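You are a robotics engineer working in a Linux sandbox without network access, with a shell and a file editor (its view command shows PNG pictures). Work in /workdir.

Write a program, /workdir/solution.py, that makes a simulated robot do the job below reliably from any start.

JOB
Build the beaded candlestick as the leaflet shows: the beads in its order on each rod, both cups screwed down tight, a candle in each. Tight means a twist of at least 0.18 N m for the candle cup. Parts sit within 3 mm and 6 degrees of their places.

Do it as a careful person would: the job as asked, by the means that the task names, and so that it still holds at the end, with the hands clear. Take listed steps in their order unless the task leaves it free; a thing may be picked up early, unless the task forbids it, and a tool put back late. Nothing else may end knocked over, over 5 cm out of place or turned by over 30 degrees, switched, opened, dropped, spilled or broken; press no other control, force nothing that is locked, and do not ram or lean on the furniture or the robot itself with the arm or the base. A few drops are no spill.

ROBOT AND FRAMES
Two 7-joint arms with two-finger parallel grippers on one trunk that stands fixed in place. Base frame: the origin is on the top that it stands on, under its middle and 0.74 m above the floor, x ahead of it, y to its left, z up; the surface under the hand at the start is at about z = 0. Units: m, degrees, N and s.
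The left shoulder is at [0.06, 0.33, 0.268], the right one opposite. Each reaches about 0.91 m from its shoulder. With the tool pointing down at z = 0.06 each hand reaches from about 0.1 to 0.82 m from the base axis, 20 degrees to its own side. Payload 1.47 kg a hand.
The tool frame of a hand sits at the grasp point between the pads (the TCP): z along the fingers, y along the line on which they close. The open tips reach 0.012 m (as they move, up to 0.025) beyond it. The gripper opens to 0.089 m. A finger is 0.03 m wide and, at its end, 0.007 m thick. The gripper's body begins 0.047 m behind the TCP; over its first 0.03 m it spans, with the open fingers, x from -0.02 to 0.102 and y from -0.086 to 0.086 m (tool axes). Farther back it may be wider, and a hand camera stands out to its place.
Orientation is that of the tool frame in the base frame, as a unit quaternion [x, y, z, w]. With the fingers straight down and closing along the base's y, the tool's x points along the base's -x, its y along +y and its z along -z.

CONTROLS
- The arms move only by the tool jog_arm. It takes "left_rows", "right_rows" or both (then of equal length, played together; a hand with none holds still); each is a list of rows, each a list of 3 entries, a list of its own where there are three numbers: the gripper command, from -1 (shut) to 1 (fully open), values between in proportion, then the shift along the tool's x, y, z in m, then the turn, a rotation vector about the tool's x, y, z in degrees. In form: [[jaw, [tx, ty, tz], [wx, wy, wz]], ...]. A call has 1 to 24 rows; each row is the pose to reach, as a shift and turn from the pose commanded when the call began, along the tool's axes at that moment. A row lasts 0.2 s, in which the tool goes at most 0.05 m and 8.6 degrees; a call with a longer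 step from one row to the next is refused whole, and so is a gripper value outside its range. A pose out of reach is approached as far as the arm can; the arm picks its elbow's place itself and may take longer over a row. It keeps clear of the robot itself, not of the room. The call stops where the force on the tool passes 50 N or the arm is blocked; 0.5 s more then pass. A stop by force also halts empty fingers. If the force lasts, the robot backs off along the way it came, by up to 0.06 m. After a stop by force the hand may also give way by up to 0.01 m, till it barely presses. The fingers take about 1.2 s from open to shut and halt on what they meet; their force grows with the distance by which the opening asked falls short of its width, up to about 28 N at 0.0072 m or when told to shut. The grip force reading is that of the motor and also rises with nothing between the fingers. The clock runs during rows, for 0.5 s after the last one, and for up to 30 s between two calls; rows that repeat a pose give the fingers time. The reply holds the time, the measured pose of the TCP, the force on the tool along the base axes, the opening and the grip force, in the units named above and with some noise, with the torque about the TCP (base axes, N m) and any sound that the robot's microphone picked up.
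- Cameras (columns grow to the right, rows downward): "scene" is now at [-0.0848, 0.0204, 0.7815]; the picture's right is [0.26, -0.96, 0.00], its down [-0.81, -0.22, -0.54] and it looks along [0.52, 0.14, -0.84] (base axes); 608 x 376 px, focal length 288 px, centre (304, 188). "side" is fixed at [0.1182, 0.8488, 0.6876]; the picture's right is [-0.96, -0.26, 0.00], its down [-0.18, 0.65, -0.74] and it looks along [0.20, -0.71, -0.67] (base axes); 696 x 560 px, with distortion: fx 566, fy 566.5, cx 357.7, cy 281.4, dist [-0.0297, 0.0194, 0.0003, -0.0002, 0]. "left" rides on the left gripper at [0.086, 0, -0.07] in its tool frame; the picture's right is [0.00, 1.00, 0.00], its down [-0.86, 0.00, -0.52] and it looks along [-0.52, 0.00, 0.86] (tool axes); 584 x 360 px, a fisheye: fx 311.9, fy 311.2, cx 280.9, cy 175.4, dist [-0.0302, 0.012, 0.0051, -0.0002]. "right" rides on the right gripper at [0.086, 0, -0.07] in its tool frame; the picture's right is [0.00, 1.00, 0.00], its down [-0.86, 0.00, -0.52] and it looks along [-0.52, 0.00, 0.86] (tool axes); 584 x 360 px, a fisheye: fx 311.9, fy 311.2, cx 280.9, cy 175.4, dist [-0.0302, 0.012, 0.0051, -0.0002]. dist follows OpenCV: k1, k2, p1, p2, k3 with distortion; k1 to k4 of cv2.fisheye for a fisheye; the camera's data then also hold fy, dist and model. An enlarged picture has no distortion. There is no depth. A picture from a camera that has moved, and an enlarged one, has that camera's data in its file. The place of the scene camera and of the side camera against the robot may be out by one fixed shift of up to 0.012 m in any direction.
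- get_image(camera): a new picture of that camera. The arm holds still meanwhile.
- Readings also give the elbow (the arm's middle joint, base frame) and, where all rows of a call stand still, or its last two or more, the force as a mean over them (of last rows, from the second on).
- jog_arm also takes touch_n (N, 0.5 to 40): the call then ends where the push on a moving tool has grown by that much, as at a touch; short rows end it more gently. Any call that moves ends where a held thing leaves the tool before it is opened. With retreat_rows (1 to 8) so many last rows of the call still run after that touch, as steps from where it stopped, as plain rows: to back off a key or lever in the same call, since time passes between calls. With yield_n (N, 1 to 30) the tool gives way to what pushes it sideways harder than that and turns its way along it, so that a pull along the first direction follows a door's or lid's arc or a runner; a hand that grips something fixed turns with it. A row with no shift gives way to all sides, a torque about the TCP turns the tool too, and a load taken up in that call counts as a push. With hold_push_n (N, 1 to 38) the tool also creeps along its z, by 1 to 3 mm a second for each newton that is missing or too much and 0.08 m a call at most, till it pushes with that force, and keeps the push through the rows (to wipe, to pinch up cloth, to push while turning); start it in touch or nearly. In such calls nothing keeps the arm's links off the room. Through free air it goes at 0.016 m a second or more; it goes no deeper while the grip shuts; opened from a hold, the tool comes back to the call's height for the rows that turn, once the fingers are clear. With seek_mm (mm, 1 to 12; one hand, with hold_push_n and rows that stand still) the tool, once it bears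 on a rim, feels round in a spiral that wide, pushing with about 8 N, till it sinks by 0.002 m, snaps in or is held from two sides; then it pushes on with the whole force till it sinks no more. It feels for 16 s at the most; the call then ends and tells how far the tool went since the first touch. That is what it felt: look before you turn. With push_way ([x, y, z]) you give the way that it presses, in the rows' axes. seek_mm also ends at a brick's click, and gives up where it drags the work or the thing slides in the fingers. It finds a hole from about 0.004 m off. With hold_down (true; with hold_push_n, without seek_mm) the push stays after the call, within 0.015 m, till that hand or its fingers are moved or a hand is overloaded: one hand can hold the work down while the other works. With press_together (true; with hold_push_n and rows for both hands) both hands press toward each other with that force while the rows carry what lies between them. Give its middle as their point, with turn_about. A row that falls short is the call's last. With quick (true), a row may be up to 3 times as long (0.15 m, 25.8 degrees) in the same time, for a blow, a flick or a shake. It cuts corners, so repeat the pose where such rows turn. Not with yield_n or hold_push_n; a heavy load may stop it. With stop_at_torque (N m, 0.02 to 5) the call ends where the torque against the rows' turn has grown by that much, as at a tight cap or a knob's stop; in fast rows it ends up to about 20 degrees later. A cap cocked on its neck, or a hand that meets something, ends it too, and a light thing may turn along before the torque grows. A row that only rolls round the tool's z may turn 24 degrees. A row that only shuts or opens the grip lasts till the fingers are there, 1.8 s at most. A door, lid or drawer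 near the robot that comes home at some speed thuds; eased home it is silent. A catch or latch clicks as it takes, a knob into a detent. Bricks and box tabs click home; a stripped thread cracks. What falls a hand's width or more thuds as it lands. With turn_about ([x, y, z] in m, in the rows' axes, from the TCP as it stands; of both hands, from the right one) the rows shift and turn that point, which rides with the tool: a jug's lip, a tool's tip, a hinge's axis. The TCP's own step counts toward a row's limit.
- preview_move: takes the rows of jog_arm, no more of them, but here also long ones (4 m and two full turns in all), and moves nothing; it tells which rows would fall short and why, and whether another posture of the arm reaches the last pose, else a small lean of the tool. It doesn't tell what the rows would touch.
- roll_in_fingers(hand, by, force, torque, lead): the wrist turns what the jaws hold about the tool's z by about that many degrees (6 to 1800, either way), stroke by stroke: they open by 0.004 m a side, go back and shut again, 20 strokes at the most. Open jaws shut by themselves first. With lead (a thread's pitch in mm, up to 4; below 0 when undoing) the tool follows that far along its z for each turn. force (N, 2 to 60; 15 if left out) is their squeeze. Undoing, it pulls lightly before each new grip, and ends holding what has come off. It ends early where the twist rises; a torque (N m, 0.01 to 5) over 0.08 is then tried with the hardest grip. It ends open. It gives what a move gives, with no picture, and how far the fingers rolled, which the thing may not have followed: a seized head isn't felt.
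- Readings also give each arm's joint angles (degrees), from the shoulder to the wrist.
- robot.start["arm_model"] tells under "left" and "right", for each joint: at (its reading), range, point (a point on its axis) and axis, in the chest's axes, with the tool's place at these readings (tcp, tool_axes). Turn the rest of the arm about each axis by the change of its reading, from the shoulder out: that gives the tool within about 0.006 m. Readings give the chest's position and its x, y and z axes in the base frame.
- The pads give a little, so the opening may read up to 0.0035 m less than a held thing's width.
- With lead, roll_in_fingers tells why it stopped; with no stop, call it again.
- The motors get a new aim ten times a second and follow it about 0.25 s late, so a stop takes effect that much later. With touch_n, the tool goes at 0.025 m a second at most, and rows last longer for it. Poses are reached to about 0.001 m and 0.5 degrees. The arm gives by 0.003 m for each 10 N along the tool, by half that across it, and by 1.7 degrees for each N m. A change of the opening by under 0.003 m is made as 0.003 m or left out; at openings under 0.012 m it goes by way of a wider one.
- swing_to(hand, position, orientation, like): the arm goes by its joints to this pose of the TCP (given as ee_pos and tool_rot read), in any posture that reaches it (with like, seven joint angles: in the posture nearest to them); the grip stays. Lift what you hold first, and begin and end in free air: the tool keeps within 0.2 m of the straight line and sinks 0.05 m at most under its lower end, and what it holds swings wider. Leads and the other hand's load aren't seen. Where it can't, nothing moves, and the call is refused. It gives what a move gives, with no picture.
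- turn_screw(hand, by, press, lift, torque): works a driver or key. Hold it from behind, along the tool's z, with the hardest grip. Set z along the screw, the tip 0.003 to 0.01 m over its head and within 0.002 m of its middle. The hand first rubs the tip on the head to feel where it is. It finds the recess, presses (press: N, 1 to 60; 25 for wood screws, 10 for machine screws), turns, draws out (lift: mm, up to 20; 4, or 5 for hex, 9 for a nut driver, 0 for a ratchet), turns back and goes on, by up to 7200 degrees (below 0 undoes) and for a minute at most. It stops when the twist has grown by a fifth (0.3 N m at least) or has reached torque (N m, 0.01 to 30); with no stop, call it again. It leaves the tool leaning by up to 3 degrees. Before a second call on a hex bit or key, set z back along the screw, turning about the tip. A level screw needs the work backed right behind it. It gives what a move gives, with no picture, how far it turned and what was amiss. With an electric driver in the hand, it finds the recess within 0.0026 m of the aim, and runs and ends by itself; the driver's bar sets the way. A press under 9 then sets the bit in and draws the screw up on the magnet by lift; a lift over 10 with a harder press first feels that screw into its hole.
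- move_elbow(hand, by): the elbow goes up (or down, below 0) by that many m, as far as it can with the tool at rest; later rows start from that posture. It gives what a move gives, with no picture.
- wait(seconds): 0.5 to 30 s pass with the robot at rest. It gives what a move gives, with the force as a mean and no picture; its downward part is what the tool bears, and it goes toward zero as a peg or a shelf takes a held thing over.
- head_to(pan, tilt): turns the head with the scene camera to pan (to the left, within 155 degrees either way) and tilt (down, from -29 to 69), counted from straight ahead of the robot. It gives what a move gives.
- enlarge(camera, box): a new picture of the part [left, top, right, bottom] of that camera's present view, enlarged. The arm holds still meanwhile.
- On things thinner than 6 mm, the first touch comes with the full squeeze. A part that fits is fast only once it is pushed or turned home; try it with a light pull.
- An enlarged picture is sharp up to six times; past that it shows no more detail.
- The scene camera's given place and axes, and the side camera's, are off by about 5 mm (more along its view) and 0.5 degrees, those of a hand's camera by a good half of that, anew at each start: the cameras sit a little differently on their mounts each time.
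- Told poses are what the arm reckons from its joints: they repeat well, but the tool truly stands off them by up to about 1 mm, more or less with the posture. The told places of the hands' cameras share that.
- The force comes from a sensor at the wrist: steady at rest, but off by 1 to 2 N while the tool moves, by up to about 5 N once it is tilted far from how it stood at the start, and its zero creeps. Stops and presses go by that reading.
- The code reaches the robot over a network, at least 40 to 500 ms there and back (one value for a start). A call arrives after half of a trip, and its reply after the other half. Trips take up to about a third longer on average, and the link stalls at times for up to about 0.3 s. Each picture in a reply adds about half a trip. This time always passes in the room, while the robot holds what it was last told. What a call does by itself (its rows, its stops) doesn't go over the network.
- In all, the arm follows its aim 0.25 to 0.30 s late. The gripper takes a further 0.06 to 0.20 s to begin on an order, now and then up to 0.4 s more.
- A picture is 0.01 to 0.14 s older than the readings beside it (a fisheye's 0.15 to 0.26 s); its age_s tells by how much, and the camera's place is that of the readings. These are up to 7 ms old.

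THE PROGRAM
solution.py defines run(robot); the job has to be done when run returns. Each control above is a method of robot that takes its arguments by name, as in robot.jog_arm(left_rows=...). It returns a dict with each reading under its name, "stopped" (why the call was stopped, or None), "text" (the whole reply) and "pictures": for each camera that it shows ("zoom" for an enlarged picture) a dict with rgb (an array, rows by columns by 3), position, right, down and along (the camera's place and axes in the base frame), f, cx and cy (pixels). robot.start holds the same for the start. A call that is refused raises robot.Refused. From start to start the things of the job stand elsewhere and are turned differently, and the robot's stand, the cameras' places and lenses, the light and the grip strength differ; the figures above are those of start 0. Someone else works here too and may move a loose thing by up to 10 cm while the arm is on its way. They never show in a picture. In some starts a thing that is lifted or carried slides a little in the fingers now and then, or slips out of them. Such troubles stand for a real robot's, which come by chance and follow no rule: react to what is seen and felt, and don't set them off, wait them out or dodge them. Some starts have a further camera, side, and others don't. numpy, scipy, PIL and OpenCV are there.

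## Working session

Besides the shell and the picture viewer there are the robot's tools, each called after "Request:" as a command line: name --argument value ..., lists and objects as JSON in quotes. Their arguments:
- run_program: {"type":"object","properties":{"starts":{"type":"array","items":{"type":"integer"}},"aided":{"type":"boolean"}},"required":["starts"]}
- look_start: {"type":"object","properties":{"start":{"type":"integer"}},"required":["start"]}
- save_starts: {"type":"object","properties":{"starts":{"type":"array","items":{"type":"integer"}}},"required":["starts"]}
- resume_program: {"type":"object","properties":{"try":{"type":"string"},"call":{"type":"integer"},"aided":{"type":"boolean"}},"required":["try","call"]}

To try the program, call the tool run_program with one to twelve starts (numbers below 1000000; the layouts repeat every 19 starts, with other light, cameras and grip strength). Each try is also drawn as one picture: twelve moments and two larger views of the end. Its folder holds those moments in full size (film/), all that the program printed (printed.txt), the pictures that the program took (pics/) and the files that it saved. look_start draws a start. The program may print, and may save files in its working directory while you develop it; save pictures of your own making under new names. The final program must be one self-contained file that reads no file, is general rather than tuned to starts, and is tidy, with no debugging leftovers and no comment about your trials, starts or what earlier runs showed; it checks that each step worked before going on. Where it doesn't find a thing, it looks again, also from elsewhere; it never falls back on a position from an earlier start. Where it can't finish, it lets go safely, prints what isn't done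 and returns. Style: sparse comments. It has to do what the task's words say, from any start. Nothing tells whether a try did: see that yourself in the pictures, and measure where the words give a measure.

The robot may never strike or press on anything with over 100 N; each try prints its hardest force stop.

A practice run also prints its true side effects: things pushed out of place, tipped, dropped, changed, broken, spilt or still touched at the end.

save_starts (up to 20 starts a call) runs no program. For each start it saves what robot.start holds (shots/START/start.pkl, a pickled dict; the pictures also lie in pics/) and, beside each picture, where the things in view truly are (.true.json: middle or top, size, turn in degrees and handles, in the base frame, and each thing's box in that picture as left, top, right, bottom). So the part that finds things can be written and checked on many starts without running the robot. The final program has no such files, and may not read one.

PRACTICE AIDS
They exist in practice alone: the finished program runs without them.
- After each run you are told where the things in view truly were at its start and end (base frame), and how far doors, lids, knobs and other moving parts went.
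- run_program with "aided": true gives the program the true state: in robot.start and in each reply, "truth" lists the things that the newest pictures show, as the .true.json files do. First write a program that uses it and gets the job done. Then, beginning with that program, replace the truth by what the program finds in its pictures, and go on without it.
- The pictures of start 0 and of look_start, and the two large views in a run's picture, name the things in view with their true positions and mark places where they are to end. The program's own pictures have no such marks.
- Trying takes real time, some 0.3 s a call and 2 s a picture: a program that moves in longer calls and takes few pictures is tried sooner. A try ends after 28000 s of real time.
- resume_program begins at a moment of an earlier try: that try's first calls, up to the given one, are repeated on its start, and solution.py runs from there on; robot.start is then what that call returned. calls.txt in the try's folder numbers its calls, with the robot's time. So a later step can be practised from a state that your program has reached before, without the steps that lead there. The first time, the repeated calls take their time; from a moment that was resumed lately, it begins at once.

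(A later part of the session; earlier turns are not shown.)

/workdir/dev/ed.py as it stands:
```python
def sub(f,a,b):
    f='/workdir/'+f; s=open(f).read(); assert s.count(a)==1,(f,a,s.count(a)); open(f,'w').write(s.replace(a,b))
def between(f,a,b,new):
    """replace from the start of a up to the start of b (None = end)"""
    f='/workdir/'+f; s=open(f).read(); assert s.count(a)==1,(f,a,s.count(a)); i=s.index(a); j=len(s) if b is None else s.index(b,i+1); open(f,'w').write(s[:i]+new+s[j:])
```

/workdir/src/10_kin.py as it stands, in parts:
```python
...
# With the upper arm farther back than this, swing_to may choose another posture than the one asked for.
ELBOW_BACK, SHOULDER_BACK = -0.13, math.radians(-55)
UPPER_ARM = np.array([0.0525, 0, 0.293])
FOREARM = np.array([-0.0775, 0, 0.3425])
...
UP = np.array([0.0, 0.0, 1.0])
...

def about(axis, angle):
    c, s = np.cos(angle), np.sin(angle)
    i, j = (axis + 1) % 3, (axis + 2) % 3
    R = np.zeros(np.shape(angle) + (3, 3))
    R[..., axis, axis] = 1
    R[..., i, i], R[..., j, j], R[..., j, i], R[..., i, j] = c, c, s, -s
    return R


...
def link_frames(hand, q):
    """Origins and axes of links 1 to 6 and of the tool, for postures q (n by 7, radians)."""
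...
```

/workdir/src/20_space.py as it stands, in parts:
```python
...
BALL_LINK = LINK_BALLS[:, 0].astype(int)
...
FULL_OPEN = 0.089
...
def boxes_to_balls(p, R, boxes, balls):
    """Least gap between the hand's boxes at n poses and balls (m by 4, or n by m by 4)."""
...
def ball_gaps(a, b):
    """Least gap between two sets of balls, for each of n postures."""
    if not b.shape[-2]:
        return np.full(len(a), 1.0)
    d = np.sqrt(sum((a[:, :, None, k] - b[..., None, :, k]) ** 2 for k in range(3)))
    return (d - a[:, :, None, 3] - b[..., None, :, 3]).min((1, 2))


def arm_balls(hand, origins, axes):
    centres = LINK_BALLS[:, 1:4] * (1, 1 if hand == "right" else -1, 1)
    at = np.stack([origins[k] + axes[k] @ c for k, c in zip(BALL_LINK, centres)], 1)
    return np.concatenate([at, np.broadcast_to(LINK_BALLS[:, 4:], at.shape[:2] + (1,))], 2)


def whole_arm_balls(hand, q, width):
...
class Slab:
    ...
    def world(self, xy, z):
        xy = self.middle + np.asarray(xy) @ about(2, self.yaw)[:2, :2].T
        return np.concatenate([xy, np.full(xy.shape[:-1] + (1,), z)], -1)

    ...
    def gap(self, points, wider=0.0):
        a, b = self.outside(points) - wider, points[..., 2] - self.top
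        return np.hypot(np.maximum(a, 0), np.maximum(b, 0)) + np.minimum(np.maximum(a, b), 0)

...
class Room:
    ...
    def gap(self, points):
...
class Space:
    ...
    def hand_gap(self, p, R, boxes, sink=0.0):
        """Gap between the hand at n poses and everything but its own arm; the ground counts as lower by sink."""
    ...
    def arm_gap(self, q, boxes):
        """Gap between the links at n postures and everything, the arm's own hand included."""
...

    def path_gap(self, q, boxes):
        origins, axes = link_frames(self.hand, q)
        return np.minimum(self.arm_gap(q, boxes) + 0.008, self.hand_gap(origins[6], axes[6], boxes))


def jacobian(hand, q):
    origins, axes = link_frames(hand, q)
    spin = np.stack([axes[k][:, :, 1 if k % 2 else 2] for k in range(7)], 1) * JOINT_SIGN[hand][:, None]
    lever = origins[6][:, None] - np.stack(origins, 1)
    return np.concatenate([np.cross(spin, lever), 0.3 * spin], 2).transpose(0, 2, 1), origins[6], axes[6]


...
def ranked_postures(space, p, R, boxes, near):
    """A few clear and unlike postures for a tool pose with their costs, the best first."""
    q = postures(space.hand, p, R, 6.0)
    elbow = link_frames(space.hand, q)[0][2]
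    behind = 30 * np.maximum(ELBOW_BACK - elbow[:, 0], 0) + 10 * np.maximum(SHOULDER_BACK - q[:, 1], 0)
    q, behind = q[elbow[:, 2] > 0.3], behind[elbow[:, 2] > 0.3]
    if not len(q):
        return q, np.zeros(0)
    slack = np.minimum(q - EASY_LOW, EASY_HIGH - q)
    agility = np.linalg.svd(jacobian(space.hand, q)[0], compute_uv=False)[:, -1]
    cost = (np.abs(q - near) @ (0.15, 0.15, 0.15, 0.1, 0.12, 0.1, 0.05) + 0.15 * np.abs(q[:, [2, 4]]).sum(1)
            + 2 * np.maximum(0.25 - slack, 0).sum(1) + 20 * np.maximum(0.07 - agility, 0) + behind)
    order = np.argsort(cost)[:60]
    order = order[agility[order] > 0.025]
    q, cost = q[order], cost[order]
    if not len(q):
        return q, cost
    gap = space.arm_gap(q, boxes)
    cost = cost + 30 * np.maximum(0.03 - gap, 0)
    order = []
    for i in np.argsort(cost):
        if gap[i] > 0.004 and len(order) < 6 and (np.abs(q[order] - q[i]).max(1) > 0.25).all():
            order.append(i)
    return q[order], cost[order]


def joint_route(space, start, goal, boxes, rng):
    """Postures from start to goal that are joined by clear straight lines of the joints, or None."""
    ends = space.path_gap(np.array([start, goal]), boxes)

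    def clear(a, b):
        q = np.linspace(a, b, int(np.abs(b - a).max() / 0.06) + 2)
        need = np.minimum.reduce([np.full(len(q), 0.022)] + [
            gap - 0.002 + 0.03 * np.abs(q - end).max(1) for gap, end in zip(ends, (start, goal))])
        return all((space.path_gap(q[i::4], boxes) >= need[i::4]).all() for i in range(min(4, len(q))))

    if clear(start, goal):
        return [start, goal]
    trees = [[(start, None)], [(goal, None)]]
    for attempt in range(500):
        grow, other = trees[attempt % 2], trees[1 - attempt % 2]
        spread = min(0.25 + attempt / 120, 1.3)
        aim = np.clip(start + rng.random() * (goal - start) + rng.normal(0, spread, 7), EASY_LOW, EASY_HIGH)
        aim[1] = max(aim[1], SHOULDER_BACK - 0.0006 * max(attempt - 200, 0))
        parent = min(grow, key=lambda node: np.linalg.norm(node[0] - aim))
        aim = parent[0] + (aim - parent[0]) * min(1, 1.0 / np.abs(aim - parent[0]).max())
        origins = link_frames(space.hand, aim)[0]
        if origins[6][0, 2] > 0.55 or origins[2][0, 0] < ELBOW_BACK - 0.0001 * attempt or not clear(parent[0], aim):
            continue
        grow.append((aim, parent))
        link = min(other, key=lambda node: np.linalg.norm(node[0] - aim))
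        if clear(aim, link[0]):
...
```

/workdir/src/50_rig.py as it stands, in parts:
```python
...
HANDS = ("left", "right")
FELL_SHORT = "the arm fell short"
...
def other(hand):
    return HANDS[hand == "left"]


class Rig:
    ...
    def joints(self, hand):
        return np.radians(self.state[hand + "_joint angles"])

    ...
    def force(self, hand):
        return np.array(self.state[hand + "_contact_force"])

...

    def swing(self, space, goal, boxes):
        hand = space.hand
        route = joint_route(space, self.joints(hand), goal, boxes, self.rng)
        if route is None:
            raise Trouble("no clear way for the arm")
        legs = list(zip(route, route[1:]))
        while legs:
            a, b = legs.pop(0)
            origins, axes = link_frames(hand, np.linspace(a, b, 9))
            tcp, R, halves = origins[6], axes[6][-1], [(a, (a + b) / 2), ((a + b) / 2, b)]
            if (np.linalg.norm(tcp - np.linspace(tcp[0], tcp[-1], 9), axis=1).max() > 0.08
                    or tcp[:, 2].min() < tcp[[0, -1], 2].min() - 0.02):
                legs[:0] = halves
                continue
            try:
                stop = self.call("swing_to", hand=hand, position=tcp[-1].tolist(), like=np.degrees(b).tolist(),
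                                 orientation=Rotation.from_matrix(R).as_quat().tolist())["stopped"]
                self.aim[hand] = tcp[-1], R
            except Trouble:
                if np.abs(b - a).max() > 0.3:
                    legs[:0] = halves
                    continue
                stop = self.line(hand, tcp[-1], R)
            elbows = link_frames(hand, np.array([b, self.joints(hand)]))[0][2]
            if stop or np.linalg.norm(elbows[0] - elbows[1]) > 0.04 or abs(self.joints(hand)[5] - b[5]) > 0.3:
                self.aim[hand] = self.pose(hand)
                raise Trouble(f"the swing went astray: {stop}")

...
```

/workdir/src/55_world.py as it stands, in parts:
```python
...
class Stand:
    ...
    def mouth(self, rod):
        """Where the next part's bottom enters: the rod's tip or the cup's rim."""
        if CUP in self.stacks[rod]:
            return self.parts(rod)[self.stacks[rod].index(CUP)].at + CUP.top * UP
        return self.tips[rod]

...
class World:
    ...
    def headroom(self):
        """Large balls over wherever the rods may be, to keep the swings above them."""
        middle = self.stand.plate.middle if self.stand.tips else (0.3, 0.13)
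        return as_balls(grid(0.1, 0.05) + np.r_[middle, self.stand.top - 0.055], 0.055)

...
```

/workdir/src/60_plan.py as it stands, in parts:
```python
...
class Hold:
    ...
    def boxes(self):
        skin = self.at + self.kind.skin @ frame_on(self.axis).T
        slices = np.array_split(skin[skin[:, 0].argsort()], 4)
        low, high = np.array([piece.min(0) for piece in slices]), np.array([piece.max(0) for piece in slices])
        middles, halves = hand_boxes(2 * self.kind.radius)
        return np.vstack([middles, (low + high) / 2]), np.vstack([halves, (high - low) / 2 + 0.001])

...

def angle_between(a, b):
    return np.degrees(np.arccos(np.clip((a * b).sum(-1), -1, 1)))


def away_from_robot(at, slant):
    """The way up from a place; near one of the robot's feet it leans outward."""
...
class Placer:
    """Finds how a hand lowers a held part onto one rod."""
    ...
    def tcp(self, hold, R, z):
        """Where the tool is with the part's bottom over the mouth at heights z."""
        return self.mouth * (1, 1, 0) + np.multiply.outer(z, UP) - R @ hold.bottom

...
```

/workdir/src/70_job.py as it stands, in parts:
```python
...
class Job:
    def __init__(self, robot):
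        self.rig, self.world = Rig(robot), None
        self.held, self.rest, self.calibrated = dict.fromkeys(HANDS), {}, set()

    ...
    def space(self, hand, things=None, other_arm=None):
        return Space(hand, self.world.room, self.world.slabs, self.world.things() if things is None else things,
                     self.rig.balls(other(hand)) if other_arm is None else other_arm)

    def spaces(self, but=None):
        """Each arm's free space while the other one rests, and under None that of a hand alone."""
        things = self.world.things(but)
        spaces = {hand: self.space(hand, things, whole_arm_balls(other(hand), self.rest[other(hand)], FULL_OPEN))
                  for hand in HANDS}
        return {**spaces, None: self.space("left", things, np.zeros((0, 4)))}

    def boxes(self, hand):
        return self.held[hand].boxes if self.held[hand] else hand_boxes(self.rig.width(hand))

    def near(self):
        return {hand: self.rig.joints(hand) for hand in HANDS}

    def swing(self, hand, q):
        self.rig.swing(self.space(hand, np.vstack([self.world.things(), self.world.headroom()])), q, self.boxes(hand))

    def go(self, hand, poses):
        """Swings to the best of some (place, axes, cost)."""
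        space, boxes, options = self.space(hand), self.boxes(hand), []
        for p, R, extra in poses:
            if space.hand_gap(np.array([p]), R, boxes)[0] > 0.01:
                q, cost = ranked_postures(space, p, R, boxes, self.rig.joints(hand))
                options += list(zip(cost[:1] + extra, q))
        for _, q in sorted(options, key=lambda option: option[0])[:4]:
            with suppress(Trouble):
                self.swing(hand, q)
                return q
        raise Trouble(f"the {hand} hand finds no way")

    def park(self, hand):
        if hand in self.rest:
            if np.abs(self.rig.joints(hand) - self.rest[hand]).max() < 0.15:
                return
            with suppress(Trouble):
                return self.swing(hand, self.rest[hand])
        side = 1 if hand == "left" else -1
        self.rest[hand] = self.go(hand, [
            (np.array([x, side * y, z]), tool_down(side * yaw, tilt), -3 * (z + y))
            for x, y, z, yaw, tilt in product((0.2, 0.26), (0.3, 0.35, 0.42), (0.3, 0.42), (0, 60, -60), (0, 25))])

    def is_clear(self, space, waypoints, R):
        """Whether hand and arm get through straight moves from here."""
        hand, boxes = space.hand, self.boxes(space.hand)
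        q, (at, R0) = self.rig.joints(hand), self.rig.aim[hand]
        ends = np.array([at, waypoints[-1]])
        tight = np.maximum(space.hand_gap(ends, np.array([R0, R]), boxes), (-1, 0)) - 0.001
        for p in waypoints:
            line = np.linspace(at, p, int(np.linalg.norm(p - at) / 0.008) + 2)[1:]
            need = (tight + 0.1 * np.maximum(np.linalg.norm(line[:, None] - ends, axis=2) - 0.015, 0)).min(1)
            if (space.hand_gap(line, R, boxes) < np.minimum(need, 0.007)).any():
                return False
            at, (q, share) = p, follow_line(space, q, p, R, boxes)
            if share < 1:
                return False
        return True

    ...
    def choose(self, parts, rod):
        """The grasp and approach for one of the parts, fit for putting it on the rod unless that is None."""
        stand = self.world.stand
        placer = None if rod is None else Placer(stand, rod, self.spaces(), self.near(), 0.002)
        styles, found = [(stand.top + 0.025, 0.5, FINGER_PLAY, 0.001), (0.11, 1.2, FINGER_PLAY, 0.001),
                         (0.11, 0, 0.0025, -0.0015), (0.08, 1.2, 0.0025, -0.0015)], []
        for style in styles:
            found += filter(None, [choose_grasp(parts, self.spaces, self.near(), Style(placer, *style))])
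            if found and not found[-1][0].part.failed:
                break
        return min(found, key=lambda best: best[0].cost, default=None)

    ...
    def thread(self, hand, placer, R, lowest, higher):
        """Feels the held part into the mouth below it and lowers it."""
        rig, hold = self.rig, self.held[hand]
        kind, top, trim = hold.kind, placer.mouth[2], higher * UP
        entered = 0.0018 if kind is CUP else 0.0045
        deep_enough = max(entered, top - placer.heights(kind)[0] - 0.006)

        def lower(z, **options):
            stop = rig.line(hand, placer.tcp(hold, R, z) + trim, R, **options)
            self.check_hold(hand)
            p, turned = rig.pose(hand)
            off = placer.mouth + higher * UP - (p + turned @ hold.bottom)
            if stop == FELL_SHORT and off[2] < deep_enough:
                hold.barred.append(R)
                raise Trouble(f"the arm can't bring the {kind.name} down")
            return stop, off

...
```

```bash
cd /workdir && export OMP_NUM_THREADS=1 OPENBLAS_NUM_THREADS=1 && cp -r src /tmp/src_030 && grep -n "path_gap\|self.rest\|\.rest\b" src/*.py dev/wj.py dev/t9.py | cut -c1-160; python3 - <<'E'
import sys; sys.path.insert(0,'dev')
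from ed import *
sub('src/10_kin.py',"ELBOW_BACK, SHOULDER_BACK = -0.13, math.radians(-55)\n","ELBOW_BACK, SHOULDER_BACK = -0.12, math.radians(-46)\nREST = {\"left\": np.radians([38, -39, -60, 116, -17, 98, 20]), \"right\": np.radians([-20, -40, 26, 137, -2, 87, -66])}\n")
sub('src/20_space.py',"10 * np.maximum(SHOULDER_BACK - q[:, 1], 0)","40 * np.maximum(SHOULDER_BACK - q[:, 1], 0) ** 2")
sub('src/20_space.py',"aim[1] = max(aim[1], SHOULDER_BACK - 0.0006 * max(attempt - 200, 0))","aim[1] = max(aim[1], SHOULDER_BACK - 0.0005 * max(attempt - 250, 0))")
between('src/20_space.py',"    def path_gap(self, q, boxes):","def jacobian(",'''    def path_gaps(self, q, boxes, headroom):
        """For n postures, the gaps of the links to the room and to all else, of the hand, and of both to the headroom."""
        origins, axes = link_frames(self.hand, q)
        balls = arm_balls(self.hand, origins, axes)
        return np.column_stack([
            (self.room.gap(balls[..., :3]) - balls[..., 3]).min(1) - 0.01,
            self.arm_gap(q, boxes) + 0.008, self.hand_gap(origins[6], axes[6], boxes),
            np.minimum(boxes_to_balls(origins[6], axes[6], boxes, headroom), ball_gaps(balls[:, BALL_LINK >= 3], headroom))])


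''')
sub('src/20_space.py',"def joint_route(space, start, goal, boxes, rng):","def joint_route(space, headroom, start, goal, boxes, rng):")
sub('src/20_space.py',"ends = space.path_gap(np.array([start, goal]), boxes)","ends = space.path_gaps(np.array([start, goal]), boxes, headroom)")
between('src/20_space.py',"        need = np.minimum.reduce([np.full(len(q), 0.022)]","    if clear(start, goal):",'''        apart = np.abs(q[:, None] - (start, goal)).max(2, keepdims=True)
        need = np.minimum((ends - 0.002 + 0.03 * apart).min(1), 0.022)
        return all((space.path_gaps(q[i::4], boxes, headroom) >= need[i::4]).all() for i in range(min(4, len(q))))

''')
sub('src/50_rig.py',"def swing(self, space, goal, boxes):","def swing(self, space, headroom, goal, boxes):")
sub('src/50_rig.py',"joint_route(space, self.joints(hand)","joint_route(space, headroom, self.joints(hand)")
sub('src/50_rig.py',"""            if (np.linalg.norm(tcp - np.linspace(tcp[0], tcp[-1], 9), axis=1).max() > 0.08
                    or tcp[:, 2].min() < tcp[[0, -1], 2].min() - 0.02):
""","""            bow = np.linalg.norm(tcp - np.linspace(tcp[0], tcp[-1], 9), axis=1).max()
            sag = tcp[[0, -1], 2].min() - tcp[:, 2].min()
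            # Long legs that turn a held thing over may be taken by a detour, which doesn't mind the room.
            tumble = angle_between(axes[6][:, 2], axes[6][0, 2]).max() * (self.opening[hand] == 0)
            if bow > 0.08 or sag > 0.02 or tumble > 30:
""")
# angle_between moves to the kinematics section
sub('src/60_plan.py','''def angle_between(a, b):
    return np.degrees(np.arccos(np.clip((a * b).sum(-1), -1, 1)))


''','')
sub('src/10_kin.py','def about(axis, angle):','''def angle_between(a, b):
    return np.degrees(np.arccos(np.clip((a * b).sum(-1), -1, 1)))


def about(axis, angle):''')
sub('src/70_job.py',"self.held, self.rest, self.calibrated = dict.fromkeys(HANDS), {}, set()","self.held, self.calibrated = dict.fromkeys(HANDS), set()")
between('src/70_job.py',"    def spaces(self, but=None):","    def boxes(self, hand):",'''    def spaces(self, but=None, spare=0.0):
        """Each arm's free space while the other one rests, and under None that of a hand alone."""
        things = self.world.things(but)
        spaces = {hand: self.space(hand, things, whole_arm_balls(other(hand), REST[other(hand)], FULL_OPEN) + (0, 0, 0, spare))
                  for hand in HANDS}
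        return {**spaces, None: self.space("left", things, np.zeros((0, 4)))}

''')
sub('src/70_job.py',"self.rig.swing(self.space(hand, np.vstack([self.world.things(), self.world.headroom()])), q, self.boxes(hand))","self.rig.swing(self.space(hand), self.world.headroom(), q, self.boxes(hand))")
sub('src/70_job.py',"""                self.swing(hand, q)
                return q
""","""                return self.swing(hand, q)
""")
between('src/70_job.py',"    def park(self, hand):","    def is_clear(",'''    def park(self, hand):
        if np.abs(self.rig.joints(hand) - REST[hand]).max() > 0.15:
            try:
                self.swing(hand, REST[hand])
            except Trouble:
                self.swing(hand, REST[hand])

''')
sub('src/70_job.py',"placer = None if rod is None else Placer(stand, rod, self.spaces(), self.near(), 0.002)","placer = None if rod is None else Placer(stand, rod, self.spaces(spare=0.006), self.near(), 0.002)")
sub('src/70_job.py',"""            if stop == FELL_SHORT and off[2] < deep_enough:
""","""            if stop == FELL_SHORT and off[2] < deep_enough and rig.force(hand)[2] < free[2] + 2.5:
""")
sub('src/70_job.py',"""        kind, top, trim = hold.kind, placer.mouth[2], higher * UP
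""","""        kind, top, trim, free = hold.kind, placer.mouth[2], higher * UP, rig.force(hand)
""")
E
sed -n '/def path_gaps/,/^def jacobian/p' src/20_space.py; cat dev/ed.py
```

```text
src/20_space.py:204:    def path_gap(self, q, boxes):
src/20_space.py:264:    ends = space.path_gap(np.array([start, goal]), boxes)
src/20_space.py:270:        return all((space.path_gap(q[i::4], boxes) >= need[i::4]).all() for i in range(min(4, len(q))))
src/70_job.py:17:        self.held, self.rest, self.calibrated = dict.fromkeys(HANDS), {}, set()
src/70_job.py:28:        spaces = {hand: self.space(hand, things, whole_arm_balls(other(hand), self.rest[other(hand)], FULL_OPEN))
src/70_job.py:55:        if hand in self.rest:
src/70_job.py:56:            if np.abs(self.rig.joints(hand) - self.rest[hand]).max() < 0.15:
src/70_job.py:59:                return self.swing(hand, self.rest[hand])
src/70_job.py:61:        self.rest[hand] = self.go(hand, [
    def path_gaps(self, q, boxes, headroom):
        """For n postures, the gaps of the links to the room and to all else, of the hand, and of both to the headroom."""
        origins, axes = link_frames(self.hand, q)
        balls = arm_balls(self.hand, origins, axes)
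        return np.column_stack([
            (self.room.gap(balls[..., :3]) - balls[..., 3]).min(1) - 0.01,
            self.arm_gap(q, boxes) + 0.008, self.hand_gap(origins[6], axes[6], boxes),
            np.minimum(boxes_to_balls(origins[6], axes[6], boxes, headroom), ball_gaps(balls[:, BALL_LINK >= 3], headroom))])


def jacobian(hand, q):
def sub(f,a,b):
    f='/workdir/'+f; s=open(f).read(); assert s.count(a)==1,(f,a,s.count(a)); open(f,'w').write(s.replace(a,b))
def between(f,a,b,new):
    """replace from the start of a up to the start of b (None = end)"""
    f='/workdir/'+f; s=open(f).read(); assert s.count(a)==1,(f,a,s.count(a)); i=s.index(a); j=len(s) if b is None else s.index(b,i+1); open(f,'w').write(s[:i]+new+s[j:])
```

```bash
cd /workdir && wc -l src/*.py && ls && ls dev | head -120
```

```text
    11 src/00_head.py
    91 src/10_kin.py
   304 src/20_space.py
   242 src/30_view.py
   126 src/40_shapes.py
   351 src/45_find.py
   137 src/50_rig.py
   121 src/55_world.py
   258 src/60_plan.py
   721 src/70_job.py
  2362 total
dev
pics
runs
shots
solution.py
src
start0
view
boards.pkl
build.sh
cap.py
common.py
e.py
e_cup2.py
e_self.py
e_self2.py
e_self3.py
e_stack.py
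e_surv2.py
e_survey.py
e_tight.py
ed.py
fing.py
geo.py
lg.sh
mont.py
offs.pkl
offs015.pkl
offs17.pkl
rec.py
sheet.py
show.py
src.py
sv.py
t.py
t10.py
t11.py
t12.py
t13.py
t14.py
t15.py
t16.py
t17.py
t18.py
t19.py
t2.py
t20.py
t21.py
t22.py
t23.py
t24.py
t25.py
t26.py
t27.py
t3.py
t30.py
t31.py
t32.py
t33.py
t34.py
t35.py
t36.py
t37.py
t38.py
t39.py
t4.py
t40.py
t41.py
t42.py
t43.py
t44.py
t45.py
t46.py
t47.py
t48.py
t49.py
t5.py
t50.py
t51.py
t52.py
t53.py
t54.py
t55.py
t56.py
t57.py
t58.py
t59.py
t6.py
t60.py
t61.py
t62.py
t63.py
t64.py
t65.py
t7.py
t8.py
t9.py
tr.py
truth.py
wj.py
world0.pkl
world1.pkl
world2.pkl
world3.pkl
world4.pkl
world5.pkl
world6.pkl
world7.pkl
world8.pkl
world9.pkl
worlds.pkl
xlib.py
```

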